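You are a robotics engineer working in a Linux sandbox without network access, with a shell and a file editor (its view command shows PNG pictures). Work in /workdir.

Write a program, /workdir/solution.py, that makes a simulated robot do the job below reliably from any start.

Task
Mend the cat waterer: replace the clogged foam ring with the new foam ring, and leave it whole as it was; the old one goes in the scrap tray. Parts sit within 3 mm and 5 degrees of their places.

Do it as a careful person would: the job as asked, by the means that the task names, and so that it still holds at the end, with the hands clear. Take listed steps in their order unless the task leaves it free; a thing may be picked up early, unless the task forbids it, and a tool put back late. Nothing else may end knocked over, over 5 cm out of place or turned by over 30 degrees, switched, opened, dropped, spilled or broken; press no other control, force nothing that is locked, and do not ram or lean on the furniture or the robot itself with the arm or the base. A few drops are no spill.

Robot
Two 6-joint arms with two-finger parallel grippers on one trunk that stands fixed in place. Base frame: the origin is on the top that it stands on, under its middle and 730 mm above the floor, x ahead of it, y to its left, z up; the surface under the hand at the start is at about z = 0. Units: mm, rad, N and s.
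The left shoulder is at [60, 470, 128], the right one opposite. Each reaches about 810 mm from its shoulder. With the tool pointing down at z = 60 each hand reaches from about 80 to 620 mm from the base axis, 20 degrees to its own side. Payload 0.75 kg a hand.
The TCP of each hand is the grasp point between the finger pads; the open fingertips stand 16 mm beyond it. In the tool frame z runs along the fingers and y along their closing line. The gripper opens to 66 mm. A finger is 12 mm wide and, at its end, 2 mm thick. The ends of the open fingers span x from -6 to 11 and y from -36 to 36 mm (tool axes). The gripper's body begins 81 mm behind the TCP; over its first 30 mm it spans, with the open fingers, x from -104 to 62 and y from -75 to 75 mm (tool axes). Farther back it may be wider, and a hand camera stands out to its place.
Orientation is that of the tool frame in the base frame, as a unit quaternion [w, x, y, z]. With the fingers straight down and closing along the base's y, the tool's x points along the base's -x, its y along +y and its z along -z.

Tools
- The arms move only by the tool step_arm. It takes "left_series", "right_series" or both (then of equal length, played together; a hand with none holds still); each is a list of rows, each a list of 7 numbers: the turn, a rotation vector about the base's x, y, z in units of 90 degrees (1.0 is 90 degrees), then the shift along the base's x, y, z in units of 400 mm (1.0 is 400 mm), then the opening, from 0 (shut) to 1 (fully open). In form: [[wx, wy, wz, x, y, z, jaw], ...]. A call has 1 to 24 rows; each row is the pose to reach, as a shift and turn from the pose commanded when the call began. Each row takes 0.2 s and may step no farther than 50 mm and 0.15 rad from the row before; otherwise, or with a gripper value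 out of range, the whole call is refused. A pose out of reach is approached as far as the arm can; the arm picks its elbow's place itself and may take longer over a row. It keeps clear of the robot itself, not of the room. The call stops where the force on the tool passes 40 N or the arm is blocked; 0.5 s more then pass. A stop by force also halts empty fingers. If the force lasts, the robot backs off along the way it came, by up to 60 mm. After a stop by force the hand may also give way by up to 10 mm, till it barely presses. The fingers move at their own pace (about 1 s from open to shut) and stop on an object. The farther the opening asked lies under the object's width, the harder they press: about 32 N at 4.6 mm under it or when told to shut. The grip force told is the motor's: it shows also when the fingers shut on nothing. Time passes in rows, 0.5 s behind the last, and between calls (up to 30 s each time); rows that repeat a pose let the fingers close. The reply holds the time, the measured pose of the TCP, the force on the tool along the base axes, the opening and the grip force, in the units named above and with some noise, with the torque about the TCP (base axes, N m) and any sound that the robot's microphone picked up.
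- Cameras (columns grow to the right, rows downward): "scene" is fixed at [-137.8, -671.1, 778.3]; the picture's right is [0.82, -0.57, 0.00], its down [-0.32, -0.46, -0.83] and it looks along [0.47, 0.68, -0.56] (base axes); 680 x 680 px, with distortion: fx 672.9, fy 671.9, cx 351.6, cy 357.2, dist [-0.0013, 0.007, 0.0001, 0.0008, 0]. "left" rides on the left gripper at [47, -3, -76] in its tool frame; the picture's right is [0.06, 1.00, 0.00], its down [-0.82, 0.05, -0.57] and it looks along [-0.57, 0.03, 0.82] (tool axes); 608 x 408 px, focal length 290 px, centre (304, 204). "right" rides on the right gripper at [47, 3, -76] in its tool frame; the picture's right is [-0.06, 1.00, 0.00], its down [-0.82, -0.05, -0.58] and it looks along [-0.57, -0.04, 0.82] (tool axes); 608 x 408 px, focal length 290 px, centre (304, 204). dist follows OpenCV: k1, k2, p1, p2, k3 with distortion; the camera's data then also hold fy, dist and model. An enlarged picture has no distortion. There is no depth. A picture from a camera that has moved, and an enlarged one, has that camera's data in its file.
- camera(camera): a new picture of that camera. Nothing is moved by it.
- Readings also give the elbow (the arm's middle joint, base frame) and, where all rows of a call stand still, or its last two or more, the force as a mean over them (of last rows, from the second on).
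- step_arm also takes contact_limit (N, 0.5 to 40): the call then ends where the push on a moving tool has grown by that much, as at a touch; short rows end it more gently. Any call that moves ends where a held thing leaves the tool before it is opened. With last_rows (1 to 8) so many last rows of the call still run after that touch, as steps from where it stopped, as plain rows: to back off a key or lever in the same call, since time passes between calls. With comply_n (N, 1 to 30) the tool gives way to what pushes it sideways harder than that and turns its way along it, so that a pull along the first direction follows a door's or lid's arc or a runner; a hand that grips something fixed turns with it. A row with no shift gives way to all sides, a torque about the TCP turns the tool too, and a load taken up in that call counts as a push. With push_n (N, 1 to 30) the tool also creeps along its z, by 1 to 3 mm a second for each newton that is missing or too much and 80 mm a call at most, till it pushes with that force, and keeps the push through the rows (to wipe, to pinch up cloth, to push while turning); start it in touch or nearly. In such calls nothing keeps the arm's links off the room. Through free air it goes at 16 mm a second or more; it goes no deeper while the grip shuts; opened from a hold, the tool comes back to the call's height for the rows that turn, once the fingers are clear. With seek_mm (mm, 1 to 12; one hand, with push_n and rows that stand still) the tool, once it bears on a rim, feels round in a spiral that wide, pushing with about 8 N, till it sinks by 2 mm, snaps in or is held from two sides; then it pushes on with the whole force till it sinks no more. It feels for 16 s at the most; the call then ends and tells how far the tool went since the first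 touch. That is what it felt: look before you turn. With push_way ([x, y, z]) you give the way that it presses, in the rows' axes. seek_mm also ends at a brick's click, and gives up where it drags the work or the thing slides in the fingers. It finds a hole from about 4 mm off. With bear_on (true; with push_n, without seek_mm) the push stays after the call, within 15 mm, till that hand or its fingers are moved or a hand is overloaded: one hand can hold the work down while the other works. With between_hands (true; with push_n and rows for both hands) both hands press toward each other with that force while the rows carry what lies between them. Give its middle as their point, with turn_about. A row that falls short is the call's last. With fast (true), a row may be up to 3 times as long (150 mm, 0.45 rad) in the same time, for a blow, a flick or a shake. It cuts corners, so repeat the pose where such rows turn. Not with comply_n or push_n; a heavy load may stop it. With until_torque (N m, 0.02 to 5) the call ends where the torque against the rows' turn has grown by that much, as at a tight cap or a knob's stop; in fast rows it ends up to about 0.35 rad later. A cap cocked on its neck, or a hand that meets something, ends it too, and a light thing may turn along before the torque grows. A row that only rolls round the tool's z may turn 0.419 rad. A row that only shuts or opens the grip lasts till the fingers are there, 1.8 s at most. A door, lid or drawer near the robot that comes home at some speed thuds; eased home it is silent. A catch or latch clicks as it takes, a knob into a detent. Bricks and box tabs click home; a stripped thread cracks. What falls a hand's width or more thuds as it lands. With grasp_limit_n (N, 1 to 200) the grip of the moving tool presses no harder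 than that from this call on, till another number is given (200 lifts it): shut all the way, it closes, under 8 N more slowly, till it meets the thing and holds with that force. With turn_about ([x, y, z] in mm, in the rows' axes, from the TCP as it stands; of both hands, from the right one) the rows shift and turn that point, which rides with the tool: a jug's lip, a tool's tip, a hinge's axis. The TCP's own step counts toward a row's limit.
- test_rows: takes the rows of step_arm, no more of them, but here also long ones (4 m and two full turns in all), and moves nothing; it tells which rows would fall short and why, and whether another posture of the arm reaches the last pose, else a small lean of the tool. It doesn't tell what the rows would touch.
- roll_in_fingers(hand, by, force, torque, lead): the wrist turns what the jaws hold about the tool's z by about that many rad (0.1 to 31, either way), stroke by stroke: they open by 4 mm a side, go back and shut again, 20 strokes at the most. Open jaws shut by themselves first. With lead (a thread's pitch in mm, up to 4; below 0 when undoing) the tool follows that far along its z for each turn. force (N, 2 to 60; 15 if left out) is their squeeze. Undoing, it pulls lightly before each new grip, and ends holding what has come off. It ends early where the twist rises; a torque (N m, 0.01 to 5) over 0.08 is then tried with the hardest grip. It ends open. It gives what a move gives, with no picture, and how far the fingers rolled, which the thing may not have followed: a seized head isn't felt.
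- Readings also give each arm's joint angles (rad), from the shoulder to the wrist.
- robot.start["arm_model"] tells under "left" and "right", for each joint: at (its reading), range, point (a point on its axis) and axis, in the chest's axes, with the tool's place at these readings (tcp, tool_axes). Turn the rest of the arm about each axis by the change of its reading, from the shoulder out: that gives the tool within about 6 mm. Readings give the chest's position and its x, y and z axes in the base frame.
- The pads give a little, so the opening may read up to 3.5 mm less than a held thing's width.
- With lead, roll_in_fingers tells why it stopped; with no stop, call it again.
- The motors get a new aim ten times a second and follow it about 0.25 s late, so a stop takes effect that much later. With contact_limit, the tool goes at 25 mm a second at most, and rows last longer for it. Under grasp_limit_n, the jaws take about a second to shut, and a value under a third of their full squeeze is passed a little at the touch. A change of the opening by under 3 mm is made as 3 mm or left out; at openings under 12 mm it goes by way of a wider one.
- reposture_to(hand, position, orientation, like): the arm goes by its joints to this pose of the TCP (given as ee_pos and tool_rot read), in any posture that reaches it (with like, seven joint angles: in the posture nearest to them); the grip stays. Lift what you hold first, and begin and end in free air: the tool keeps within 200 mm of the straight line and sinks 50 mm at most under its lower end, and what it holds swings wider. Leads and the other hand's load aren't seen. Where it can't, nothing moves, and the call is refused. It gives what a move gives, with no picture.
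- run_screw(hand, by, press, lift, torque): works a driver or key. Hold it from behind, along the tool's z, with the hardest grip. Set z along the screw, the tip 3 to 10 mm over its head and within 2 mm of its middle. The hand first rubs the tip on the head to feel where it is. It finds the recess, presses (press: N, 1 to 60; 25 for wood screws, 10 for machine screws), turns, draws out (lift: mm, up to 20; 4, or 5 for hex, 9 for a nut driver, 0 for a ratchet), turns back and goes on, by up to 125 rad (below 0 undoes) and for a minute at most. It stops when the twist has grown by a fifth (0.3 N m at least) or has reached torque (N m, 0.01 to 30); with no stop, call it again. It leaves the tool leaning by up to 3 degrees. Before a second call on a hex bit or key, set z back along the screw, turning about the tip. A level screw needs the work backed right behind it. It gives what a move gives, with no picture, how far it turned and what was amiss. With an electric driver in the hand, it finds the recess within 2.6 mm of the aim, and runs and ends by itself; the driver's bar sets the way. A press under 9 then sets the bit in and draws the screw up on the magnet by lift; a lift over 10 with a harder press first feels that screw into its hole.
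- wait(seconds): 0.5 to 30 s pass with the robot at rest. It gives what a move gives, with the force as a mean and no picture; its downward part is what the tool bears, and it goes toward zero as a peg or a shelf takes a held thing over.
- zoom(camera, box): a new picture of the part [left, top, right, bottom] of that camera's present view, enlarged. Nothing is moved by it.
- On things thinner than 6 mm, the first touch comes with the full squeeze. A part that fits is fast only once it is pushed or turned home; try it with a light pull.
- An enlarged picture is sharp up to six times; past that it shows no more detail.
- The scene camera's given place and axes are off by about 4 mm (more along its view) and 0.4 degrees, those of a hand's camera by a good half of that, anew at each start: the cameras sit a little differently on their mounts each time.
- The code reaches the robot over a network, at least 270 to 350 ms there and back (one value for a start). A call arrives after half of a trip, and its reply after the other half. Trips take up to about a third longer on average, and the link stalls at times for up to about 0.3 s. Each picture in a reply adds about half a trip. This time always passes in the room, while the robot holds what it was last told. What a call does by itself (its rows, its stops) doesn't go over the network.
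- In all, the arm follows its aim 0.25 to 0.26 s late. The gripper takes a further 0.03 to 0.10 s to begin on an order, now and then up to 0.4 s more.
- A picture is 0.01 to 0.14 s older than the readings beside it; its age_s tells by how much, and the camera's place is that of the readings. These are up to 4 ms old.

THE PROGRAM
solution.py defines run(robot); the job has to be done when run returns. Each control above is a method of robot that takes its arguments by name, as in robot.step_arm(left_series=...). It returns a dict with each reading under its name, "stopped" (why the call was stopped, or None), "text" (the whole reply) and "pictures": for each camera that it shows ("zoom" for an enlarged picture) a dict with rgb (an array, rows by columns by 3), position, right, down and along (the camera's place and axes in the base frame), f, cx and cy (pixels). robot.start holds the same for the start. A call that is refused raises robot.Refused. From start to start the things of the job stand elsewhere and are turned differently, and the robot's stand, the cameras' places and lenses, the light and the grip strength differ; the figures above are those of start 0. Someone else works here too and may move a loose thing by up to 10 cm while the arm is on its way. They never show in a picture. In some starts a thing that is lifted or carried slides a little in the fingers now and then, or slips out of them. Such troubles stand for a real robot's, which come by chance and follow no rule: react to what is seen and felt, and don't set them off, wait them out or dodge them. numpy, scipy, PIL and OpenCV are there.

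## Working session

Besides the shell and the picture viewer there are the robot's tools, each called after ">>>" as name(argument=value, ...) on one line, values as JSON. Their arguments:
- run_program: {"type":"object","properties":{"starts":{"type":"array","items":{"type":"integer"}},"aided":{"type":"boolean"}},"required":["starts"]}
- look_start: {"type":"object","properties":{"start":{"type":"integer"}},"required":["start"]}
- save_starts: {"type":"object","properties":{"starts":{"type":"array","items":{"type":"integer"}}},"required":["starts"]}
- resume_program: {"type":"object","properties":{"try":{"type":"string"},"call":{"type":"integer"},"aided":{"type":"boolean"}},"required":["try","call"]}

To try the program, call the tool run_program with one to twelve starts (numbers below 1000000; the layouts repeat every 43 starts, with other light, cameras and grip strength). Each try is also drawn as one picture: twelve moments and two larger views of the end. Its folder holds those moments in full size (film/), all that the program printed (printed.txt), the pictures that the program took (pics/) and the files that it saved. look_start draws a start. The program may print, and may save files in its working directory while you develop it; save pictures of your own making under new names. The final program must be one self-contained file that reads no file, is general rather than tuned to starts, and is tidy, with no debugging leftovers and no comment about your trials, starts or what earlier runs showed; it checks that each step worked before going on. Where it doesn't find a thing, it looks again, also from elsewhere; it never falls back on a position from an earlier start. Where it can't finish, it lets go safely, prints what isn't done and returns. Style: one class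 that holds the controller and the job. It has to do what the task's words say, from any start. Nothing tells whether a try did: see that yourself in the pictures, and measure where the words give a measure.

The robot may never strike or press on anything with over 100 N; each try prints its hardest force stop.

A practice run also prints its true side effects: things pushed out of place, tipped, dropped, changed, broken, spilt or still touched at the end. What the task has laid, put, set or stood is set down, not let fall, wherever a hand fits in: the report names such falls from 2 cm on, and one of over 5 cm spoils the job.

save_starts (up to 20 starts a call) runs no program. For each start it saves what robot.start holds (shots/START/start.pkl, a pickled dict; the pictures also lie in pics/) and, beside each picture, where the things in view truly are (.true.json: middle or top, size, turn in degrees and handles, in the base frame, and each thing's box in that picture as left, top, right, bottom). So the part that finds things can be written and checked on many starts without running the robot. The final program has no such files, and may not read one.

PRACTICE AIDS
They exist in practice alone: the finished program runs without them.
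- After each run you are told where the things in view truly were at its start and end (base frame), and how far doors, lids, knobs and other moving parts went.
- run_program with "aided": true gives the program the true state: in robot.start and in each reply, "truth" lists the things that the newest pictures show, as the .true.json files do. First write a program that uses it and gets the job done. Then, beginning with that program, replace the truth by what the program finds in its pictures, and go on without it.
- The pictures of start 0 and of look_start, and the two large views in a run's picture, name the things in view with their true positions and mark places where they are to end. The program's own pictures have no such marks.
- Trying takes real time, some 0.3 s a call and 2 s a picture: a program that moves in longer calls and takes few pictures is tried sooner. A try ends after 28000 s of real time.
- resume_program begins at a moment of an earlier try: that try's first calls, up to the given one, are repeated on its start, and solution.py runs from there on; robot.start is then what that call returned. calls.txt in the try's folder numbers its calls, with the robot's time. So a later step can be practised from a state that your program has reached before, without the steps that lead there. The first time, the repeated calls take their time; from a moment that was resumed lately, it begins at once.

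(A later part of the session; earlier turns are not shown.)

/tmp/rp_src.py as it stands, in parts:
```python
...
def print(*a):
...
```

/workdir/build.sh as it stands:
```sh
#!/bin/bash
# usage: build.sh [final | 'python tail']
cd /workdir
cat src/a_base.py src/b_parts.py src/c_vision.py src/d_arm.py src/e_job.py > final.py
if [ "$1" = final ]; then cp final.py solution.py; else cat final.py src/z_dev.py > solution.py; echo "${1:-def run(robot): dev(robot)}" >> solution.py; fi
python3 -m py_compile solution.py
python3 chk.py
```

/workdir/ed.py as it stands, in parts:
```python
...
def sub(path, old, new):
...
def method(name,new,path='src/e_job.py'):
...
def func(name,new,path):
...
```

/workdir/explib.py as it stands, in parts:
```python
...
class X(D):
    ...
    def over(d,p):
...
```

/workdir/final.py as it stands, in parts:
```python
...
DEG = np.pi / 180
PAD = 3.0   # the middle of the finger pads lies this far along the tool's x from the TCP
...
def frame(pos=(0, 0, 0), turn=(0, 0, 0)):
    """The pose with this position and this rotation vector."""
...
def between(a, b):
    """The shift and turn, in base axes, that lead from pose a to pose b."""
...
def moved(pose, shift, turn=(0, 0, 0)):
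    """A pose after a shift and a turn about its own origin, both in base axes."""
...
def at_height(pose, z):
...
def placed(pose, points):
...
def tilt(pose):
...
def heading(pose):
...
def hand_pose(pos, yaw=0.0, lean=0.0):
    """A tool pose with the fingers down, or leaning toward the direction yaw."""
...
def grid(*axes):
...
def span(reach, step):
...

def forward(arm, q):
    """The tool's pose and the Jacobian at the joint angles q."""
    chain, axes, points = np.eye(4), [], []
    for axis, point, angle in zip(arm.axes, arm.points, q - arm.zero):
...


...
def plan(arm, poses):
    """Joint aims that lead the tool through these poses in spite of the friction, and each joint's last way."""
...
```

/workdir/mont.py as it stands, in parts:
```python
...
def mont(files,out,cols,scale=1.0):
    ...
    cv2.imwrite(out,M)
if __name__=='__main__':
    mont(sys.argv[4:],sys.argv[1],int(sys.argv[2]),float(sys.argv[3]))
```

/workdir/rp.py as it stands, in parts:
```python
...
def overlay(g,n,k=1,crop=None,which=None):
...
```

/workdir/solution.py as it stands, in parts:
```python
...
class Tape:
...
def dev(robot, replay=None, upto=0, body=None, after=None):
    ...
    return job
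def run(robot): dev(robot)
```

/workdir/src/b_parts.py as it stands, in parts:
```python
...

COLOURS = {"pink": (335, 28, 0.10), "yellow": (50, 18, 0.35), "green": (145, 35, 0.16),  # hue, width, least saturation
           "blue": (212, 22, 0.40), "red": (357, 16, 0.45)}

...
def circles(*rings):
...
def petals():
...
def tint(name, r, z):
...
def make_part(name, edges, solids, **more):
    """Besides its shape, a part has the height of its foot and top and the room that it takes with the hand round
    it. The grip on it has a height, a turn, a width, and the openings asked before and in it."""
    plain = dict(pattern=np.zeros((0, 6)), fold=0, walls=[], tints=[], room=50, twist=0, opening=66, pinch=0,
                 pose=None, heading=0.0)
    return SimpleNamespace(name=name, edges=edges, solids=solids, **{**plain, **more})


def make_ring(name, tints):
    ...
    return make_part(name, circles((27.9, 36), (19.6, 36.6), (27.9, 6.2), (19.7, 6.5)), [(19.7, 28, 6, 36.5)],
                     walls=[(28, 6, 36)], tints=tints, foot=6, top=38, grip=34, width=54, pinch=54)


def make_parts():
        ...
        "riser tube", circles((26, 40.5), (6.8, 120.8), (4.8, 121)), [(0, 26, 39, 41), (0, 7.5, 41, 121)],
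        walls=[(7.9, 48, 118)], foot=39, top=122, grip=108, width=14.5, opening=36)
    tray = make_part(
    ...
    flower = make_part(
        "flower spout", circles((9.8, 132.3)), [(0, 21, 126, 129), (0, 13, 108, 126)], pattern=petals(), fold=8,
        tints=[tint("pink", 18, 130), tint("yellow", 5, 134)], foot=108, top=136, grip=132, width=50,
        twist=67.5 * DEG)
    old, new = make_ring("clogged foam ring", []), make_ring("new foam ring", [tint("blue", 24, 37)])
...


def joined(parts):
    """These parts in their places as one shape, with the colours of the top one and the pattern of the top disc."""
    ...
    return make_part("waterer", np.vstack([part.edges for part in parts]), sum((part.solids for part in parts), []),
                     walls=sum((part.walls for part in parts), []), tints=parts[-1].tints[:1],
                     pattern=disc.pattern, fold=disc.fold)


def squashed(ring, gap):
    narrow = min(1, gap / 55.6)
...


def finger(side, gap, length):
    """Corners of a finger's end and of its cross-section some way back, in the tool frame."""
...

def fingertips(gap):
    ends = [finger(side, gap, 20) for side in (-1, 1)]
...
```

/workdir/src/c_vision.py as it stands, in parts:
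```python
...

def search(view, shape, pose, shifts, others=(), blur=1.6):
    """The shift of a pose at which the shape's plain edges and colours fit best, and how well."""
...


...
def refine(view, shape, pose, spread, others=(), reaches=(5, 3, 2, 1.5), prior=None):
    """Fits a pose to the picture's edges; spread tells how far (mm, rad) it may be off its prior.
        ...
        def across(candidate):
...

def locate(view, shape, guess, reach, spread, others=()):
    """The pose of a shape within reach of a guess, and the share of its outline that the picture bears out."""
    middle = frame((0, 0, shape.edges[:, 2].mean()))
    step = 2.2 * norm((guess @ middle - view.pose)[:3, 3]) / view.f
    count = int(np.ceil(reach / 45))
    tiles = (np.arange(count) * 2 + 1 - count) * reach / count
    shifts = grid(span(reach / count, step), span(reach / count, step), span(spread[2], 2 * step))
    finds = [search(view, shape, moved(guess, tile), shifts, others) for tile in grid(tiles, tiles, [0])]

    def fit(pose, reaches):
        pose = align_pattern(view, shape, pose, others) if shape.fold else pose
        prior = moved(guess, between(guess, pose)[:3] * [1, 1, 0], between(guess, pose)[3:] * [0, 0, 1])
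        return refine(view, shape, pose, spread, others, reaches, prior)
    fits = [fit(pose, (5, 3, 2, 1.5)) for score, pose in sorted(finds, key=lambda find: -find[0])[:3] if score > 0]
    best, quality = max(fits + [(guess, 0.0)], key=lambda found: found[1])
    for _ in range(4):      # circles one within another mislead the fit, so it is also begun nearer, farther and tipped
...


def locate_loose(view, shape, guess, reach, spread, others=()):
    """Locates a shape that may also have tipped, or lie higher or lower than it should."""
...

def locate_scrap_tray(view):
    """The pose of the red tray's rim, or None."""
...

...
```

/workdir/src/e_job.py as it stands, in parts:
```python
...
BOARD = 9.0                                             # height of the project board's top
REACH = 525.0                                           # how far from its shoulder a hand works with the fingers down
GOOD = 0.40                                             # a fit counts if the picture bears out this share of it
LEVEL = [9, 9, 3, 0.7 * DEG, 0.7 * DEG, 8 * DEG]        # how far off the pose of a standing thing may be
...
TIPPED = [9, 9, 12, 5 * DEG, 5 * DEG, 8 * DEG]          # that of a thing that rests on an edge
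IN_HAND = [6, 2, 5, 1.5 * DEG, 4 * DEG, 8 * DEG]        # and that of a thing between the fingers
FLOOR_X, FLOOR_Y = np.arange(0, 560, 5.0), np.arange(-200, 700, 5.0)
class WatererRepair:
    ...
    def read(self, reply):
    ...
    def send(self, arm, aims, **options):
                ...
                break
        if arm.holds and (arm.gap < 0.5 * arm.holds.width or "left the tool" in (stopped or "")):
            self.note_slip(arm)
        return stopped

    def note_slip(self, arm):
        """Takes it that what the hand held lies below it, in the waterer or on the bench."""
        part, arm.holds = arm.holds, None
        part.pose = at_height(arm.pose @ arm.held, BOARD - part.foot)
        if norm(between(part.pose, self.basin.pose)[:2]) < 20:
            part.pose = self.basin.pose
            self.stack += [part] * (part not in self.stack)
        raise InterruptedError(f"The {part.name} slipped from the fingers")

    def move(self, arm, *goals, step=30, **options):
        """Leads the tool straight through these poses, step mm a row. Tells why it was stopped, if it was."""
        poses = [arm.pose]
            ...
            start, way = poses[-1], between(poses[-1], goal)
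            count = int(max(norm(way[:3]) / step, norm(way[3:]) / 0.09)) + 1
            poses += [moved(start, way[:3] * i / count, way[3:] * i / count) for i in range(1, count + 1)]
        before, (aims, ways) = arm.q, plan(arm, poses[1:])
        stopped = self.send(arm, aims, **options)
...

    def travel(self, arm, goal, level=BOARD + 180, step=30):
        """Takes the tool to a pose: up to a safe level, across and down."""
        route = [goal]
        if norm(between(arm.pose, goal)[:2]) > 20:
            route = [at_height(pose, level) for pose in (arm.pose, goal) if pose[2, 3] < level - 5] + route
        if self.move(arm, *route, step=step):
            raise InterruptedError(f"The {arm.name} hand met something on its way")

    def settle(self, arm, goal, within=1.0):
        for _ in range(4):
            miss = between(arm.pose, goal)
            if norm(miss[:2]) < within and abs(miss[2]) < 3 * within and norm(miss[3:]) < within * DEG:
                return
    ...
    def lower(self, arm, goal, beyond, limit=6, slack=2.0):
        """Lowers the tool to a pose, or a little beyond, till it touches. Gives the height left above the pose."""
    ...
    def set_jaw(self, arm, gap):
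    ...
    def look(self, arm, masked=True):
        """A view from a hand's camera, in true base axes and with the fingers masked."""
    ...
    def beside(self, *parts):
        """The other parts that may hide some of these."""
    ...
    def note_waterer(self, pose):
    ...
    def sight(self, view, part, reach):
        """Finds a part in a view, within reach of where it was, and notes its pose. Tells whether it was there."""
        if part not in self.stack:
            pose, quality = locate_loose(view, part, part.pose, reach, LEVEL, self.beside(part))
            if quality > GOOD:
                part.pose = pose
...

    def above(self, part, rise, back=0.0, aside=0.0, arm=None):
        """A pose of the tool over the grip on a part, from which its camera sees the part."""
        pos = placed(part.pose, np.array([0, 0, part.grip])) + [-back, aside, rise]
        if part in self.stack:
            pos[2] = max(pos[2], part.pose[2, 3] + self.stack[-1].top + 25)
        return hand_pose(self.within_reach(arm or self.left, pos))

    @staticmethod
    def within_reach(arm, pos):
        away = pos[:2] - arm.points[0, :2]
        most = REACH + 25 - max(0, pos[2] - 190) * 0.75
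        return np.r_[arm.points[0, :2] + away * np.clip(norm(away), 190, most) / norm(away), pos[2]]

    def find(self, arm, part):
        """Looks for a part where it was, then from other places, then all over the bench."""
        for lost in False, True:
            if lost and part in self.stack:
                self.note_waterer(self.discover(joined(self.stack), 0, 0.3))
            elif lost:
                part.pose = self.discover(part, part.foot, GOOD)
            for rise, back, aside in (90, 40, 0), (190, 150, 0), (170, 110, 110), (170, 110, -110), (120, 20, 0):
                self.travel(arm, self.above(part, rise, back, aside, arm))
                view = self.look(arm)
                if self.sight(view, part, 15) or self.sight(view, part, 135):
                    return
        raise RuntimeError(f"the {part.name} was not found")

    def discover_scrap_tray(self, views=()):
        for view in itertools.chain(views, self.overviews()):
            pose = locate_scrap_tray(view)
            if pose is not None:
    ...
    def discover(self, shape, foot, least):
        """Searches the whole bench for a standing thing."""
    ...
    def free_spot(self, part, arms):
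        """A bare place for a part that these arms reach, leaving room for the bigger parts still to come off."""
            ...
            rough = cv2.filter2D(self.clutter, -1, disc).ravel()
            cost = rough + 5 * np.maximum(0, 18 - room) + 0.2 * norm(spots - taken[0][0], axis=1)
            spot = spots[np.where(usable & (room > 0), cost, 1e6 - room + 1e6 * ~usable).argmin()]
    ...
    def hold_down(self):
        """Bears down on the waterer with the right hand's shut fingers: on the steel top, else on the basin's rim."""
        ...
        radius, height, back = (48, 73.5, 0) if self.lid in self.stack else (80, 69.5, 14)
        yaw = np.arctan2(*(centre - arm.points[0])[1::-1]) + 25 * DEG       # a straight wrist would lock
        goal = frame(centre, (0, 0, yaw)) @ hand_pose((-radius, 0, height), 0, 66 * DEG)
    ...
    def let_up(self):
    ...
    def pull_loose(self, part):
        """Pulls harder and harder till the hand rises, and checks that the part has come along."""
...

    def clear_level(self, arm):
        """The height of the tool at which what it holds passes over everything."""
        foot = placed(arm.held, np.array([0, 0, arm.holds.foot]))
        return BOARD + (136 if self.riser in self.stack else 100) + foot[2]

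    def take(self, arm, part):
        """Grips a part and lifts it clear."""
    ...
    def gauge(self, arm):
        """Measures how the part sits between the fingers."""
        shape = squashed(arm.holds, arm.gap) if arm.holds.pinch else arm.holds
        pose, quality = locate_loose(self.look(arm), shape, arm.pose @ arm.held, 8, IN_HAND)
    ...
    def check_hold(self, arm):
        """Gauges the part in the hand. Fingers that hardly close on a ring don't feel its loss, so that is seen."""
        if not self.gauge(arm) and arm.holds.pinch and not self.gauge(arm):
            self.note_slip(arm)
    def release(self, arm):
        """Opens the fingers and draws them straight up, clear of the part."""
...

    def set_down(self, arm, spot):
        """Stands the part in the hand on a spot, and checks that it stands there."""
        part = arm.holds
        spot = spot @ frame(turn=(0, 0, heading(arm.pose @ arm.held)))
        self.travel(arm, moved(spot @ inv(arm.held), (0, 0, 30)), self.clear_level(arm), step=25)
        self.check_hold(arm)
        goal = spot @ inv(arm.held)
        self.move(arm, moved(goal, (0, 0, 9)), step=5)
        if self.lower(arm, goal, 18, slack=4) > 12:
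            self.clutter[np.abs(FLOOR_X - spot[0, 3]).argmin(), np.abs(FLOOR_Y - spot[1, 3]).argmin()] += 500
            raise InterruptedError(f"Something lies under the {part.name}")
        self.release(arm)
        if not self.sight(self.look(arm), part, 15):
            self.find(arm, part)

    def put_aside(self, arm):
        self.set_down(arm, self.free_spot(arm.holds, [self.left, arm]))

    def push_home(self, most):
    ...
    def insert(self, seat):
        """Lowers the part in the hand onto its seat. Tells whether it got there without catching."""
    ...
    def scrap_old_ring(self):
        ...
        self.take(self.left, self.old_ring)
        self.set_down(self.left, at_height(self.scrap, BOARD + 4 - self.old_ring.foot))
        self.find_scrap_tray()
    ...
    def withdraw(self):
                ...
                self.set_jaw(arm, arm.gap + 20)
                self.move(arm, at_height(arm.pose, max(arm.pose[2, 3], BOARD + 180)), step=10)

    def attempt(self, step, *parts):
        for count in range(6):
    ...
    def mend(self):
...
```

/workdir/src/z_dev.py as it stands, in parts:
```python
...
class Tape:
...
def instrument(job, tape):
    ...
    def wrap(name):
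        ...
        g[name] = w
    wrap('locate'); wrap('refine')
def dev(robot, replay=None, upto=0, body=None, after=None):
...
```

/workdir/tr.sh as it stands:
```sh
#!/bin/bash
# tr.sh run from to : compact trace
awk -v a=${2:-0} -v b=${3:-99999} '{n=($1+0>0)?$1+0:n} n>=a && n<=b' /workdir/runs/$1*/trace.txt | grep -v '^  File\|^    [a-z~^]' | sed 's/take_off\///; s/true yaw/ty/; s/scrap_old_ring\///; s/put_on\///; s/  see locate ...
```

```bash
cd /workdir && cp -r src /tmp/src_026 && cp -r src src_026 && python3 - <<'EOF'
from ed import *
# ---- parts
sub(B,'''    round it. The grip''','''    round it. The grip''') if False else None
sub(B,'''it. The grip on it has a height, a turn, a width, and the openings asked before and in it."""''',
'''it. The grip on it has a height, a turn, a width, and the openings asked before and in it.
    Slants are the angles, in degrees, at which it may lie after a fall."""''')
sub(B,"pose=None, heading=0.0)","slants=(15, 30), pose=None, heading=0.0)")
sub(B,"grip=34, width=54, pinch=54)","grip=34, width=54, pinch=54,\n                     slants=(25, 55, 90))")
sub(B,"width=14.5, opening=36)","width=14.5, opening=36, slants=(20, 40, 60, 78))")
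sub(B,'''        "flower spout", circles((9.8, 132.3)), [(0, 21, 126, 129), (0, 13, 108, 126)], pattern=petals(), fold=8,
        tints=[tint("pink", 18, 130), tint("yellow", 5, 134)], foot=108, top=136, grip=132, width=50,
        twist=67.5 * DEG)''','''        "flower spout", circles((9.8, 132.3), (12, 108)), [(0, 21, 126, 129), (0, 12, 108, 126)], pattern=petals(),
        walls=[(12, 108, 124)], tints=[tint("pink", 18, 130)], fold=8, foot=108, top=136, grip=132, width=50,
        twist=67.5 * DEG, slants=(30, 57, 90, 165))''')
sub(B,"tints=parts[-1].tints[:1],","tints=parts[-1].tints,")
sub(B,'''COLOURS = {"pink": (335, 28, 0.10), "yellow": (50, 18, 0.35), "green": (145, 35, 0.16),  # hue, width, least saturation
           "blue": (212, 22, 0.40), "red": (357, 16, 0.45)}''','''COLOURS = {"pink": (335, 28, 0.10), "green": (145, 35, 0.16),       # hue, width, least saturation
           "blue": (212, 22, 0.40), "red": (357, 16, 0.45)}''')
func('squashed','''
def squashed(ring, gap, across):
    """A foam ring between fingers that close along the direction across."""
    scale = np.eye(3) - max(0, 1 - gap / 55.6) * np.outer(across, across)
    return make_part(ring.name, ring.edges @ np.kron(np.eye(2), scale), ring.solids, tints=ring.tints)


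def lowest(part, pose):
    """The height of a part's lowest point at this pose."""
    return min(z * pose[2, 2] - r * np.sin(tilt(pose)) for _, r, *ends in part.solids for z in ends) + pose[2, 3]


def resting(part, pose, place):
    """This pose shifted till the part's middle is over a place and its lowest point at the height of that."""
    middle = placed(pose, np.array([0, 0, (part.foot + part.top) / 2]))
    return moved(pose, place - np.r_[middle[:2], lowest(part, pose)])
''',B)
sub(B,'''def fingertips(gap):''','''def hand_points(gap):
    """Points on the fingers and on the near end of the gripper's body, in the tool frame."""
    body = grid(np.linspace(-104, 62, 12), np.linspace(-75, 75, 11), [-81])
    return np.vstack([body] + [finger(side, gap, back) for side in (-1, 1) for back in range(12, 97, 12)])


def fingertips(gap):''')
# ---- vision
sub(C,'''def locate(view, shape, guess, reach, spread, others=()):
    """The pose of a shape within reach of a guess, and the share of its outline that the picture bears out."""
    middle = frame((0, 0, shape.edges[:, 2].mean()))
    step = 2.2 * norm((guess @ middle - view.pose)[:3, 3]) / view.f
    count = int(np.ceil(reach / 45))
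    tiles = (np.arange(count) * 2 + 1 - count) * reach / count
    shifts = grid(span(reach / count, step), span(reach / count, step), span(spread[2], 2 * step))
    finds = [search(view, shape, moved(guess, tile), shifts, others) for tile in grid(tiles, tiles, [0])]
''','''def scan(view, shape, guess, reach, rise, others, blur=1.6):
    """Searches within reach of a guess, tile by tile, since the outline changes with the line of sight."""
    step = 1.4 * blur * norm(placed(guess, shape.edges[:, :3]).mean(0) - view.pose[:3, 3]) / view.f
    count = int(np.ceil(reach / 45))
    tiles = (np.arange(count) * 2 + 1 - count) * reach / count
    shifts = grid(span(reach / count, step), span(reach / count, step), span(rise, 2 * step))
    return [search(view, shape, moved(guess, tile), shifts, others, blur) for tile in grid(tiles, tiles, [0])]


def best_of(finds, count):
    return [pose for score, pose in sorted(finds, key=lambda find: -find[0])[:count] if score > 0]


def locate(view, shape, guess, reach, spread, others=()):
    """The pose of a shape within reach of a guess, and the share of its outline that the picture bears out."""
    middle = frame((0, 0, shape.edges[:, 2].mean()))
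''')
sub(C,"for score, pose in sorted(finds, key=lambda find: -find[0])[:3] if score > 0]\n    best","for pose in best_of(scan(view, shape, guess, reach, spread[2], others), 3)]\n    best")
sub(C,"def search(view, shape, pose, shifts, others=(), blur=1.6):","def search(view, shape, pose, shifts, others, blur):")
sub(C,'''        prior = moved(guess, between(guess, pose)[:3] * [1, 1, 0], between(guess, pose)[3:] * [0, 0, 1])
        return refine(view, shape, pose, spread, others, reaches, prior)
''','''        turn = frame(turn=(0, 0, heading(inv(guess) @ pose)))
        prior = moved(guess @ turn, between(guess @ middle, pose @ middle)[:3] * [1, 1, 0])
        return refine(view, shape, pose, spread, others, reaches, prior)
''')
sub(C,'''def locate_scrap_tray(view):''','''def locate_fallen(view, part, places, others):
    """Locates a part that may lie at any slant, within reach of one of these places and at about its height."""
    turns = [np.zeros(3)] + [slant * DEG * np.array([np.cos(a), np.sin(a), 0]) for slant in part.slants
                             for a in span(np.pi, 0.3 / np.sin(slant * DEG))[1:]]
    poses = [pose for place, reach in places for pose in best_of(
        [find for turn in turns for find in scan(view, part, resting(part, frame(turn=turn), place), reach, 0, others, 2.2)], 6)]
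    fits = [locate(view, part, pose, 4, FALLEN, others) for pose in poses]
    return max(fits + [(part.pose, 0.0)], key=lambda found: found[1])


def locate_scrap_tray(view):''')
sub(E,'''IN_HAND = [6''','''FALLEN = [9, 9, 9, 12 * DEG, 12 * DEG, 12 * DEG]        # that of a thing that has fallen over
IN_HAND = [6''')
sub(E,'''GOOD = 0.40 ''','''UPRIGHT = 14 * DEG                                      # a part that leans more has fallen over
GOOD = 0.40 ''')
# ---- arm / job
sub(D,'''def forward(arm, q):''','''def outward(arm, pos):
    """The direction from the arm's shoulder to a place."""
    return np.arctan2(pos[1] - arm.points[0, 1], pos[0] - arm.points[0, 0])


def forward(arm, q):''')
sub(E,"yaw = np.arctan2(*(centre - arm.points[0])[1::-1]) + 25 * DEG ","yaw = outward(arm, centre) + 25 * DEG ")
sub(E,'(arm.gap < 0.5 * arm.holds.width or','(arm.gap < arm.gripped - 7 or')
method('note_slip','''
    def note_slip(self, arm):
        """Takes it that what the hand held lies below it, in the waterer or on the bench."""
        part, arm.holds = arm.holds, None
        part.pose = arm.pose @ arm.held
        part.pose = resting(part, part.pose, np.r_[placed(part.pose, np.array([0, 0, part.grip]))[:2], BOARD])
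        if norm(between(part.pose, self.basin.pose)[:2]) < 20:
            part.pose = self.basin.pose
            self.stack += [part] * (part not in self.stack)
        raise InterruptedError(f"The {part.name} slipped from the fingers")
''')
method('travel','''
    def travel(self, arm, goal, level=BOARD + 180, step=30):
        """Takes the tool to a pose: up to a safe level, across and down. A wide turn goes by the wrist's middle."""
        way, route = between(arm.pose, goal), []
        if norm(way[:2]) > 20 or norm(way[3:]) > 30 * DEG:
            route = [at_height(pose, max(level, pose[2, 3])) for pose in (arm.pose, goal)]
        if norm(way[3:]) > 100 * DEG:
            middle = (route[0] + route[1])[:3, 3] / 2
            route.insert(1, hand_pose(middle, outward(arm, middle)))
        if self.move(arm, *route, goal, step=step):
            raise InterruptedError(f"The {arm.name} hand met something on its way")
''')
sub(E,'''            count = int(max(norm(way[:3]) / step, norm(way[3:]) / 0.09)) + 1
''','''            count = int(np.ceil(max(norm(way[:3]) / step, norm(way[3:]) / 0.09) - 1e-6))
''')
sub(E,"plan(arm, poses[1:])","plan(arm, poses[1:] or poses)")
sub(E,'''    def above(self, part''','''    def sight_fallen(self, view, part):
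        """Finds a part that has fallen on the bench, or on or into the waterer. Tells whether it was there."""
        if part is self.basin or part in self.stack[:-1]:
            return False
        place, centre = placed(part.pose, np.array([0, 0, part.grip])), self.basin.pose[:3, 3]
        places = [(np.r_[place[:2], BOARD - 3], 135)]
        if norm((place - centre)[:2]) < 160:
            floors = (70,) if self.tray in self.stack and part is not self.tray else (6, 35, 65)
            places += [(centre + [0, 0, floor], 80) for floor in floors]
        others = [(other.solids, other.pose) for other in self.stack if other is not part]
        pose, quality = locate_fallen(view, part, places, others)
        if quality > GOOD + 0.1:
            part.pose, self.stack = pose, [other for other in self.stack if other is not part]
        return quality > GOOD + 0.1

    def clearance(self, pose, gap, but=None):
        """How near the hand at this pose comes to the scrap tray and to all parts but one."""
        things = [(part.solids, part.pose) for part in self.parts if part is not but and part.pose is not None]
        points, least = placed(pose, hand_points(gap)), np.inf
        for solids, place in things + [([(0, 75, 0, 5)], self.scrap)] * (self.scrap is not None):
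            x, y, z = placed(inv(place), points).T
            for r0, r1, z0, z1 in solids:
                least = min(least, np.max([r0 - np.hypot(x, y), np.hypot(x, y) - r1, z - z1, z0 - 20 - z], 0).min())
        return least

    def roomiest(self, poses, part):
        """Of these poses of the hand at a part, the first that has room enough, or else the one with the most."""
        return max(poses, key=lambda pose: min(12, self.clearance(pose, part.opening, part)))

    def above(self, part''')
method('above','''
    def above(self, part, rise, back=0.0, aside=0.0, arm=None):
        """A pose of the tool over the grip on a part, from which its camera sees the part."""
        pos = placed(part.pose, np.array([0, 0, part.grip])) + [-back, aside, rise]
        if part in self.stack:
            pos[2] = max(pos[2], part.pose[2, 3] + self.stack[-1].top + 25)
        while part not in self.stack and self.clearance(hand_pose(pos), 66, part) < 10:
            pos[2] += 10
        return hand_pose(self.within_reach(arm or self.left, pos))
''')
method('find','''
    def find(self, arm, part):
        """Looks for a part where it was, then from other places and at any slant, then all over the bench."""
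        for lost in False, True:
            if lost and part in self.stack:
                self.note_waterer(self.discover(joined(self.stack), 0, 0.3))
            elif lost:
                part.pose = self.discover(part, part.foot, GOOD)
            for rise, back, aside in (90, 40, 0), (170, 70, 0), (170, 110, 110), (170, 110, -110), (190, 170, 0):
                self.travel(arm, self.above(part, rise, back, aside, arm))
                view = self.look(arm)
                if self.sight(view, part, 15) or self.sight(view, part, 135):
                    return
                if rise > 90 and self.sight_fallen(view, part):
                    return
        raise RuntimeError(f"the {part.name} was not found")
''')
sub(E,'''            pose, quality = locate_loose(view, part, part.pose, reach, LEVEL, self.beside(part))
''','''            spread = LEVEL if tilt(part.pose) < UPRIGHT else FALLEN
            pose, quality = locate_loose(view, part, part.pose, reach, spread, self.beside(part))
''')
sub(E,'''    @staticmethod
    def grip_on(part):
        """The tool's pose on a part."""
        return part.pose @ hand_pose((0, 0, part.grip), part.twist) @ frame((-PAD, 0, 0))
''','''    def grip_on(self, arm, part):
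        """The tool's pose on a part: along its axis if it stands, across it if it has fallen over."""
        if tilt(part.pose) < UPRIGHT:
            yaws = part.twist + np.radians([0] if part in self.stack else [0, -45, 45, -90, 90, -135])
            yaws = [yaw for yaw in yaws if abs(yaw + heading(part.pose)) < 115 * DEG]
            grips = [part.pose @ hand_pose((0, 0, part.grip), yaw) for yaw in yaws]
        else:
            heights = [min(part.grip, part.top - 8)] + [90, 72, 56] * (part is self.riser)
            points = np.maximum(placed(part.pose, np.outer(heights, [0, 0, 1])), [-1e4, -1e4, lowest(part, part.pose) + 19])
            ahead = outward(arm, points[0])
            if tilt(part.pose) < 125 * DEG:
                off = (np.arctan2(part.pose[1, 2], part.pose[0, 2]) - ahead + np.pi) % (2 * np.pi) - np.pi
                grips = [hand_pose(point, ahead + np.clip(off, -165 * DEG, 165 * DEG)) for point in points]
            else:
                grips = [hand_pose(points[0], ahead + yaw * DEG, -35 * DEG) for yaw in (0, 45, -45, 90, -90, 135, -135)]
        return self.roomiest([grip @ frame((-PAD, 0, 0)) for grip in grips], part)
''')
method('clear_level','''
    def clear_level(self, arm):
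        """The height of the tool at which what it holds passes over everything."""
        hangs = arm.pose[2, 3] - lowest(arm.holds, arm.pose @ arm.held)
        return BOARD + (136 if self.riser in self.stack else 100) + hangs
''')
method('take','''
    def grasp(self, arm, part):
        """Grips a part that has just been found, and lifts it clear."""
        fast = part in self.stack and part in self.push_fits
        if fast:
            self.hold_down()
        for _ in range(3):
            before, grip = part.pose, self.grip_on(arm, part)
            hover = at_height(grip, self.above(part, 45)[2, 3])
            self.travel(arm, hover, max(arm.pose[2, 3], hover[2, 3]))
            if not self.sight(self.look(arm), part, 15):
                raise InterruptedError(f"The {part.name} is no longer where it was")
            if norm(between(before, part.pose)[:3]) < 5:
                break
        goal, arm.jaw = self.grip_on(arm, part), part.opening / 66
        self.settle(arm, at_height(goal, hover[2, 3] - 8), 1.5)
        if self.lower(arm, goal, 0, limit=8) > 3:
            raise InterruptedError(f"The fingers met something on their way round the {part.name}")
        self.settle(arm, goal, 1.3)
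        self.set_jaw(arm, part.pinch)
        for tighter in 0.8, 1.6:
            if arm.squeeze < 0.4:
                self.set_jaw(arm, part.opening)
                self.set_jaw(arm, max(0, part.pinch - tighter))
        if not -6 < part.width - arm.gap < (6 if tilt(part.pose) < UPRIGHT else 0.6 * part.width):
            raise InterruptedError(f"The grip on the {part.name} failed")
        arm.holds, arm.held, arm.gripped = part, inv(arm.pose) @ part.pose, arm.gap
        if fast:
            self.pull_loose(part)
        if part in self.stack:
            self.stack.remove(part)
            part.heading = heading(part.pose)
        self.move(arm, at_height(goal, max(self.clear_level(arm), goal[2, 3] + 25)), step=10)
        if arm.squeeze < 0.4:
            self.check_hold(arm)
        self.let_up()

    def stand_up(self, arm, part):
        """Takes a part that has fallen over and sets it down as nearly upright as the wrist can turn it."""
        self.grasp(arm, part)
        lean = np.arctan2(-arm.pose[2, 0], -arm.pose[2, 2])
        lean = min(55 * DEG, lean + tilt(part.pose))
        place = np.r_[self.free_spot(part, [self.left, arm])[:2, 3], BOARD]
        yaws = outward(arm, place) + np.radians([30, -30, 60, -60, 90, -90])
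        hands = [resting(part, hand_pose(place, yaw, lean) @ arm.held, place) @ inv(arm.held) for yaw in yaws]
        self.set_down(arm, self.roomiest(hands, part) @ arm.held)

    def take(self, arm, part):
        """Finds a part, stands it up if need be, grips it and lifts it clear."""
        arm.jaw = 1.0
        self.find(arm, part)
        for _ in range(4):
            if tilt(part.pose) < UPRIGHT:
                return self.grasp(arm, part)
            print(f"The {part.name} has fallen over.")
            self.stand_up(arm, part)
        raise InterruptedError(f"The {part.name} does not stand")
''')
sub(E,"squashed(arm.holds, arm.gap)","squashed(arm.holds, arm.gap, arm.held[1, :3])")
sub(E,"if not self.gauge(arm) and arm.holds.pinch and not self.gauge(arm):","if not self.gauge(arm) and arm.squeeze < 0.4:")
method('set_down','''
    def set_down(self, arm, spot):
        """Lowers the part in the hand to this pose till it touches, lets go, and looks where it has come to rest."""
        part = arm.holds
        self.travel(arm, moved(spot @ inv(arm.held), (0, 0, 30)), self.clear_level(arm), step=25)
        self.check_hold(arm)
        goal = spot @ inv(arm.held)
        self.move(arm, moved(goal, (0, 0, 9)), step=5)
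        if self.lower(arm, goal, 18, slack=4) > 12:
            self.clutter[np.abs(FLOOR_X - goal[0, 3]).argmin(), np.abs(FLOOR_Y - goal[1, 3]).argmin()] += 500
            raise InterruptedError(f"Something lies under the {part.name}")
        self.release(arm)
        if tilt(part.pose) > UPRIGHT:
            middle = placed(part.pose, np.array([0, 0, part.foot]))
            part.pose = frame((*middle[:2], lowest(part, part.pose) - part.foot))
        if tilt(spot) > DEG or not self.sight(self.look(arm), part, 15):
            self.find(arm, part)
''')
method('put_aside','''
    def stand_at(self, arm, spot):
        """Stands the part in the hand on a spot, turned as it is or as leaves the hand room."""
        turns = heading(arm.pose @ arm.held) + np.radians([0, 30, -30, 60, -60])
        hands = [spot @ frame(turn=(0, 0, turn)) @ inv(arm.held) for turn in turns]
        self.set_down(arm, self.roomiest(hands, arm.holds) @ arm.held)

    def put_aside(self, arm):
        spot = self.free_spot(arm.holds, [self.left, arm])
        if tilt(arm.pose @ arm.held) < 2 * UPRIGHT:
            return self.stand_at(arm, spot)
        self.set_down(arm, resting(arm.holds, arm.pose @ arm.held, np.r_[spot[:2, 3], BOARD]))
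''')
sub(E,"self.set_down(self.left, at_height(self.scrap, BOARD + 4 - self.old_ring.foot))","self.stand_at(self.left, at_height(self.scrap, BOARD + 4 - self.old_ring.foot))")
sub(E,'''                self.move(arm, at_height(arm.pose, max(arm.pose[2, 3], BOARD + 180)), step=10)
''','''                self.move(arm, at_height(arm.pose, max(arm.pose[2, 3], BOARD + 180)), step=10)
                arm.jaw = 1.0
''')
sub(E,"cost = rough + 5","cost = 2 * rough + 5")
EOF
./build.sh
```

```text
long 398 [find for turn in turns for find in scan(view, par
long 878 points = np.maximum(placed(part.pose, np.outer(hei
```

```bash
cd /workdir && python3 - <<'EOF'
from ed import *
func('locate_fallen','''
def locate_fallen(view, part, places, others):
    """Locates a part that may lie at any slant, within reach of one of these places and at about its height."""
    turns = [np.zeros(3)] + [slant * DEG * np.array([np.cos(a), np.sin(a), 0]) for slant in part.slants
                             for a in span(np.pi, 0.3 / np.sin(slant * DEG))[1:]]
    fits = [(part.pose, 0.0)]
    for place, reach in places:
        guesses = [resting(part, frame(turn=turn), place) for turn in turns]
        finds = [find for guess in guesses for find in scan(view, part, guess, reach, 0, others, 2.2)]
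        fits += [locate(view, part, pose, 4, FALLEN, others) for pose in best_of(finds, 6)]
    return max(fits, key=lambda found: found[1])
''',C)
sub(E,'''            points = np.maximum(placed(part.pose, np.outer(heights, [0, 0, 1])), [-1e4, -1e4, lowest(part, part.pose) + 19])
''','''            points = placed(part.pose, np.outer(heights, [0, 0, 1]))
            points[:, 2] = np.maximum(points[:, 2], lowest(part, part.pose) + 19)
''')
sub(E,"min(12, self.clearance(pose, part.opening, part)))","min(12, round(self.clearance(pose, part.opening, part))))")
s=open('src/z_dev.py').read()
s=s.replace("wrap('locate'); wrap('refine')","wrap('locate'); wrap('refine'); wrap('locate_fallen')")
s+='''
def mishaps(plan):
    """plan: {(part name, nth lift): (dx, dy, height of lowest point or None, lean deg, yaw deg)}: the hand drops the part there"""
    def body(job):
        let_up, count = job.let_up, {}
        def hook():
            let_up()
            for arm in job.arms:
                part = arm.holds
                if part is None or not any(f.name == 'grasp' for f in traceback.extract_stack()): continue
                count[part.name] = count.get(part.name, 0) + 1
                what = plan.get((part.name, count[part.name]))
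                if not what: continue
                dx, dy, z, lean, yaw = what
                goal = moved(arm.pose, (dx, dy, 0))
                if lean: goal = hand_pose(goal[:3, 3], outward(arm, goal[:3, 3]) + yaw * DEG, lean * DEG)
                job.move(arm, goal)
                if z: job.move(arm, moved(goal, (0, 0, z - lowest(part, goal @ arm.held))), step=10)
                print('DROP', part.name, what)
                arm.holds = None; job.set_jaw(arm, 66); job.move(arm, moved(arm.pose, (0, 0, 60))); arm.holds = part; job.note_slip(arm)
        job.let_up = hook; job.mend()
    return body
'''
open('src/z_dev.py','w').write(s)
EOF
./build.sh "
PLANS = {
 0: {('flower spout',1):(-130,-60,40,60,25), ('riser tube',1):(-130,-90,50,60,25), ('clogged foam ring',1):(-140,-60,45,65,25), ('new foam ring',1):(0,0,45,65,25)},
 1: {('flower spout',1):(3,3,150,0,0), ('riser tube',1):(4,2,100,0,0), ('clogged foam ring',1):(8,5,80,0,0), ('filter tray',1):(3,3,0,0,0)}}
def run(robot): dev(robot, body=mishaps(PLANS[int(robot.start['left_ee_pos'][0]!=257.0)]))"
```

```text
(no output)
```

>>> run_program(starts=[0,7], aided=true)

```text
start 0: the program ran to its end; ended at 517 s after 250 calls; force stops 0; side effects: none; picture: runs/027_start0/film.png
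truly, at the start (base frame, mm): new foam ring middle [234.0, -57.0, 25.0], turned 121.0 degrees; filter tray middle [360.0, 150.0, 77.0], turned -90.0 degrees; carbon filter middle [360.0, 150.0, 77.0], turned -90.0 degrees; steel top middle [360.0, 150.0, 91.0], turned -90.0 degrees; riser tube middle [360.0, 150.0, 90.0], turned -90.0 degrees; flower spout middle [360.0, 150.0, 131.0], turned -90.0 degrees; scrap top [310.0, 420.0, 13.0], turned -90.0 degrees; red shorts middle [304.0, -429.0, 34.0], its own corners (two of the hem, then the upper outer ends) [[258.0, -419.0, 1.0], [267.0, -548.0, 1.0], [371.0, -547.0, 5.0], [397.0, -399.0, 2.0]], the middle of its top edge [324.0, -505.0, 1.0], 18% lying open; scrap tray middle [310.0, 420.0, 22.0], turned -90.0 degrees; waterer basin middle [360.0, 150.0, 44.0], turned -90.0 degrees; grey project board middle [360.0, 150.0, 5.0], turned -90.0 degrees; address label middle [240.0, 660.0, 77.0], turned -90.0 degrees
truly, at the end (base frame, mm): new foam ring middle [234.0, -57.0, 25.0], turned 121.0 degrees; filter tray middle [106.0, 194.0, 23.0], turned -90.0 degrees; carbon filter middle [253.0, 280.0, 23.0], turned -89.0 degrees; steel top middle [455.0, 320.0, 27.0], turned -90.0 degrees; cordless pump middle [360.0, 150.0, 38.0], turned -90.0 degrees; riser tube middle [228.0, 65.0, 25.0], turned -133.0 degrees; flower spout middle [413.0, 625.0, 16.0], turned 162.0 degrees; clogged foam ring middle [360.0, 150.0, 31.0], turned -90.0 degrees; scrap top [310.0, 420.0, 13.0], turned -90.0 degrees; red shorts middle [304.0, -429.0, 34.0], its own corners (two of the hem, then the upper outer ends) [[258.0, -419.0, 1.0], [267.0, -548.0, 1.0], [371.0, -547.0, 5.0], [397.0, -399.0, 2.0]], the middle of its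 top edge [324.0, -505.0, 1.0], 18% lying open; scrap tray middle [310.0, 420.0, 22.0], turned -90.0 degrees; waterer basin middle [360.0, 150.0, 44.0], turned -90.0 degrees; grey project board middle [360.0, 150.0, 5.0], turned -90.0 degrees; address label middle [240.0, 660.0, 77.0], turned -90.0 degrees
truly, parts that move: small brown carton right top flap turns from 90 (shut) to 0 (open) degrees: -0 at the start, -0 to -0 on the way, -0 at the end; small brown carton back top flap turns from 90 (shut) to 0 (open) degrees: 0 at the start, 0 to 0 on the way, 0 at the end; small brown carton back wall turns from 90 (shut) to 0 (open) degrees: 178 at the start, 178 to 178 on the way, 178 at the end
DROP flower spout (-130, -60, 40, 60, 25)
The flower spout slipped from the fingers.
The flower spout has fallen over.
The flower spout is no longer where it was.
The flower spout has fallen over.
The flower spout is no longer where it was.
The flower spout has fallen over.
The flower spout is no longer where it was.
DROP riser tube (-130, -90, 50, 60, 25)
The riser tube slipped from the fingers.
The riser tube has fallen over.
The grip on the riser tube failed.
The riser tube has fallen over.
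The grip on the riser tube failed.
The riser tube has fallen over.
The grip on the riser tube failed.
The riser tube has fallen over.
The grip on the riser tube failed.
The riser tube has fallen over.
The grip on the riser tube failed.
Stopped, since a step failed again and again. Not done: take off the riser tube; put the clogged foam ring in the scrap tray; put on the new foam ring; put on the riser tube; put on the filter tray; put on the carbon filter; put on the steel top; put on the flower spout; take the hands clear.
calls 250 time 517.2

start 7: the program ran to its end; ended at 237 s after 106 calls; force stops 0; side effects: none; picture: runs/027_start7/film.png
truly, at the start (base frame, mm): new foam ring middle [245.0, -12.0, 25.0], turned -108.0 degrees; filter tray middle [360.0, 150.0, 77.0], turned -90.0 degrees; carbon filter middle [360.0, 150.0, 77.0], turned -90.0 degrees; steel top middle [360.0, 150.0, 91.0], turned -90.0 degrees; riser tube middle [360.0, 150.0, 90.0], turned -90.0 degrees; flower spout middle [360.0, 150.0, 131.0], turned -90.0 degrees; scrap top [310.0, 420.0, 13.0], turned -90.0 degrees; red shorts middle [304.0, -429.0, 34.0], its own corners (two of the hem, then the upper outer ends) [[258.0, -419.0, 1.0], [267.0, -548.0, 1.0], [371.0, -547.0, 5.0], [397.0, -399.0, 2.0]], the middle of its top edge [324.0, -505.0, 1.0], 18% lying open; scrap tray middle [310.0, 420.0, 22.0], turned -90.0 degrees; waterer basin middle [360.0, 150.0, 44.0], turned -90.0 degrees; grey project board middle [360.0, 150.0, 5.0], turned -90.0 degrees; address label middle [240.0, 660.0, 77.0], turned -90.0 degrees; label feeder middle [266.0, 660.0, 40.0], turned -90.0 degrees; toy fish middle [97.0, 615.0, 13.0], turned -5.0 degrees
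truly, at the end (base frame, mm): new foam ring middle [245.0, -12.0, 25.0], turned -108.0 degrees; filter tray middle [360.0, 150.0, 77.0], turned -90.0 degrees; carbon filter middle [360.0, 150.0, 77.0], turned -90.0 degrees; steel top middle [360.0, 150.0, 91.0], turned -90.0 degrees; riser tube middle [360.0, 150.0, 90.0], turned -90.0 degrees; flower spout middle [557.0, 167.0, 28.0], turned -117.0 degrees; scrap top [310.0, 420.0, 13.0], turned -90.0 degrees; red shorts middle [304.0, -429.0, 34.0], its own corners (two of the hem, then the upper outer ends) [[258.0, -419.0, 1.0], [267.0, -548.0, 1.0], [371.0, -547.0, 5.0], [397.0, -399.0, 2.0]], the middle of its top edge [324.0, -505.0, 1.0], 18% lying open; scrap tray middle [310.0, 420.0, 22.0], turned -90.0 degrees; waterer basin middle [360.0, 150.0, 44.0], turned -90.0 degrees; grey project board middle [360.0, 150.0, 5.0], turned -90.0 degrees; address label middle [240.0, 660.0, 77.0], turned -90.0 degrees; label feeder middle [266.0, 660.0, 40.0], turned -90.0 degrees
DROP flower spout (3, 3, 150, 0, 0)
The flower spout slipped from the fingers.
The flower spout has fallen over.
The flower spout is no longer where it was.
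The flower spout has fallen over.
The flower spout is no longer where it was.
The flower spout has fallen over.
The flower spout is no longer where it was.
The flower spout has fallen over.
The flower spout is no longer where it was.
The flower spout has fallen over.
The flower spout is no longer where it was.
Stopped, since a step failed again and again. Not done: take off the flower spout; take off the steel top; take off the carbon filter; take off the filter tray; take off the riser tube; put the clogged foam ring in the scrap tray; put on the new foam ring; put on the riser tube; put on the filter tray; put on the carbon filter; put on the steel top; put on the flower spout; take the hands clear.
calls 106 time 236.8
```

```bash
cd /workdir && cp -r src src_027 && cat > dr.py <<'EOF'
"""dump the fits of a run (with its own solution.py) to /tmp/RUN.pkl for offline vision work"""
import sys,io,contextlib,pickle,re
def load(run):
    src=open(f'/workdir/runs/{run}/solution.py').read(); g={'OFFLINE':True,'SEEN':[]}; buf=io.StringIO()
    src=src.replace('def run(robot): dev(robot,','def run(robot): dev(None,').replace('def run(robot): dev(robot)','def run(robot): dev(None)')
    with contextlib.redirect_stdout(buf):
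        exec(compile(src,'s','exec'),g); Tape=g['Tape']
        class T2(Tape):
            def __init__(s,robot,replay=None,upto=0): Tape.__init__(s,None,run,10**6)
        g['Tape']=T2
        class R: start=pickle.load(open(f'/workdir/runs/{run}/log.pkl','rb'))[0][2]
        try: g['run'](R)
        except SystemExit: pass
    return g
if __name__=='__main__':
    for run in sys.argv[1:]:
        g=load(run); out=[]
        for n,v,sh,T,q,a,k in g['SEEN']: v.maps={}; out.append((n,v,sh,T,q,a,k))
        pickle.dump(out,open(f'/tmp/{run}.pkl','wb'))
EOF
cat > o3.py <<'EOF'
import sys,pickle
from rp import overlay,mont,np
g={}; exec(open('lib.py').read(),g); ims=[]
for a in sys.argv[1:]:
    if '_' in a: g['SEEN']=pickle.load(open(f'/tmp/{a}.pkl','rb')); continue
    n,_,w=a.partition(':'); n=int(n); w=int(w) if w else -1
    L=[e for e in g['SEEN'] if e[0]==n and e[2].name!='fingertips']
    v,sh,T=L[w][1:4]
    P=g['project'](v,g['placed'](T,np.vstack([sh.edges,sh.pattern])[:,:3])); lo,hi=P.min(0),P.max(0); c=(lo+hi)/2; r=min(204,max(hi-lo)/2*1.5+15)
    c=np.clip(c,r,np.array(v.rgb.shape[1::-1])-r)
    ims.append(overlay(g,n,190/r,[c[0]-r,c[1]-r,c[0]+r,c[1]+r],which=[w]))
mont(ims,'m.png',min(4,len(ims)),1.0)
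EOF
time python3 dr.py 027_start0 027_start7; ./tr.sh 027_start0 36 75 | grep "see\|!!" | cut -c1-140;  ./tr.sh 027_start7 36 56 | grep "see\|!!" | cut -c1-140
```

```text
!! DROP flower spout (-130, -60, 40, 60, 25)
!! The flower spout slipped from the fingers.
49 see flower spout [319.2 -2.9 -15.8] [-39.8 -35.4 -102.2] q 0.29 err [-12.1 4.8 6.3] ty 162.0 tilt 0
49 see flower spout [319.5 -2.2 -19.9] [-39.4 -35.1 -102.4] q 0.29 err [-11.2 4.7 4.6] ty 162.0 tilt 0
49 see flower spout [352.1 30.9 -43.6] [-21.5 -42.2 -113. ] q 0.28 err [6.3 -0.2 2. ] ty 162.0 tilt 0
49 see flower spout [351.1 14.9 -37. ] [-28.1 -41. -115.5] q 0.25 err [7.9 -2.3 0.7] ty 162.0 tilt 0
51 see flower spout [313. -3.4 -25.2] [-39.5 -32.7 -101. ] q 0.26 err [-12.6 3.8 6.2] ty 162.0 tilt 0
51 see flower spout [315.7 0.7 -24.4] [-38. -34.1 -102.5] q 0.20 err [-12.8 4.6 8. ] ty 162.0 tilt 0
51 see flower spout [344. 55. -53.2] [-11.3 -40.3 -109.9] q 0.40 err [2.2 2.1 7.2] ty 162.0 tilt 0
51 see flower spout [346.9 18.8 -36.5] [-26.7 -40.5 -114.7] q 0.29 err [4.8 -1.3 5.5] ty 162.0 tilt 0
!! The flower spout has fallen over.
54 see flower spout [345.3 49.6 -61.9] [-12.9 -38.4 -96.4] q 0.24 err [7.5 -0. 1.4] ty 162.0 tilt 0
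54 see flower spout [353.4 45.9 -55. ] [-15. -42.8 -98.9] q 0.26 err [6.3 0.8 -3.4] ty 162.0 tilt 0
!! The flower spout is no longer where it was.
61 see flower spout [339.1 77.7 -61.1] [-1.3 -38.3 -108.4] q 0.36 err [1.4 3.6 6.6] ty 162.0 tilt 0
61 see flower spout [343. 69.4 -56.9] [-5. -40. -108.9] q 0.32 err [1.8 3.1 6.8] ty 162.0 tilt 0
61 see flower spout [339.1 77.7 -61.1] [-1.3 -38.3 -108.4] q 0.36 err [1.4 3.6 6.6] ty 162.0 tilt 0
61 see flower spout [343. 69.4 -56.9] [-5. -40. -108.9] q 0.32 err [1.8 3.1 6.8] ty 162.0 tilt 0
63 see flower spout [327. 72.1 -68.9] [-3.5 -32.9 -108.4] q 0.44 err [0.9 2.7 7.7] ty 162.0 tilt 0
63 see flower spout [344.5 65. -61.8] [-6.8 -40. -109.4] q 0.37 err [3.4 2.5 1.4] ty 162.0 tilt 0
!! The flower spout has fallen over.
66 see flower spout [326.1 71.9 -80.9] [-3.3 -29.9 -101.6] q 0.25 err [6.5 1.9 -0. ] ty 162.0 tilt 0
66 see flower spout [326.3 65.9 -81.9] [-6.2 -30.3 -98.8] q 0.27 err [5.9 2.1 -2.2] ty 162.0 tilt 0
!! The flower spout is no longer where it was.
73 see flower spout [329.2 78.1 -69.5] [-1. -33.9 -108.2] q 0.39 err [0.9 3.2 5.8] ty 162.0 tilt 0
73 see flower spout [327.7 75.9 -70.9] [-2. -33.2 -108.4] q 0.39 err [1. 3.1 5.4] ty 162.0 tilt 0
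73 see flower spout [329.2 78.1 -69.5] [-1. -33.9 -108.2] q 0.39 err [0.9 3.2 5.8] ty 162.0 tilt 0
73 see flower spout [327.7 75.9 -70.9] [-2. -33.2 -108.4] q 0.39 err [1. 3.1 5.4] ty 162.0 tilt 0
75 see flower spout [328.5 74.6 -70.6] [-2.4 -33.1 -108.6] q 0.45 err [2. 2.7 5.8] ty 162.0 tilt 0
75 see flower spout [328.7 73.5 -70.8] [-2.9 -33.1 -108.6] q 0.45 err [2.1 2.7 5.5] ty 162.0 tilt 0
!! The flower spout has fallen over.
36 see flower spout [367.2 145.7 33.8] [-2.8 -2.2 0.2] q 0.62 err [-1.6 5.6 -1.5] ty -90.0 tilt 3
!! DROP flower spout (3, 3, 150, 0, 0)
!! The flower spout slipped from the fingers.
50 see waterer [345.5 157. 9.4] [-0.1 -0.1 4.6] q 0.16 err [-14.5 7.1 0.4] ty -90.0 tilt 0
50 see waterer [496.8 84.1 8.3] [-0. 0. 3.1] q 0.14 err [136.8 -65.9 -0.7] ty -90.0 tilt 0
52 see waterer [343.9 165.5 8.9] [-0. 0. 0.6] q 0.13 err [-16. 15.5 -0.1] ty -90.0 tilt 0
52 see waterer [492.9 46.9 8.9] [-0. 0. -7.5] q 0.12 err [132.9 -103. -0.1] ty -90.0 tilt 0
52 see_fallen flower spout [403.5 147. 106.3] [-9.3 -56.4 11.4] q 0.46 err [-273.6 -0.1 70.2] ty -117.0 tilt 122
54 see waterer [357.3 155.1 8.9] [-0. 0. 0.] q 0.00 err [-2.7 5.1 -0.1] ty -90.0 tilt 0
54 see waterer [499.9 108.1 9.8] [-0. -0.1 6.6] q 0.14 err [139.8 -41.9 0.8] ty -90.0 tilt 0
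54 see_fallen flower spout [374.4 110.4 55. ] [-51.2 -21.8 -0.7] q 0.55 err [-229. 52.5 -1.8] ty -117.0 tilt 122
!! The flower spout has fallen over.
real	1m15.196s
user	1m11.679s
sys	0m4.185s
```

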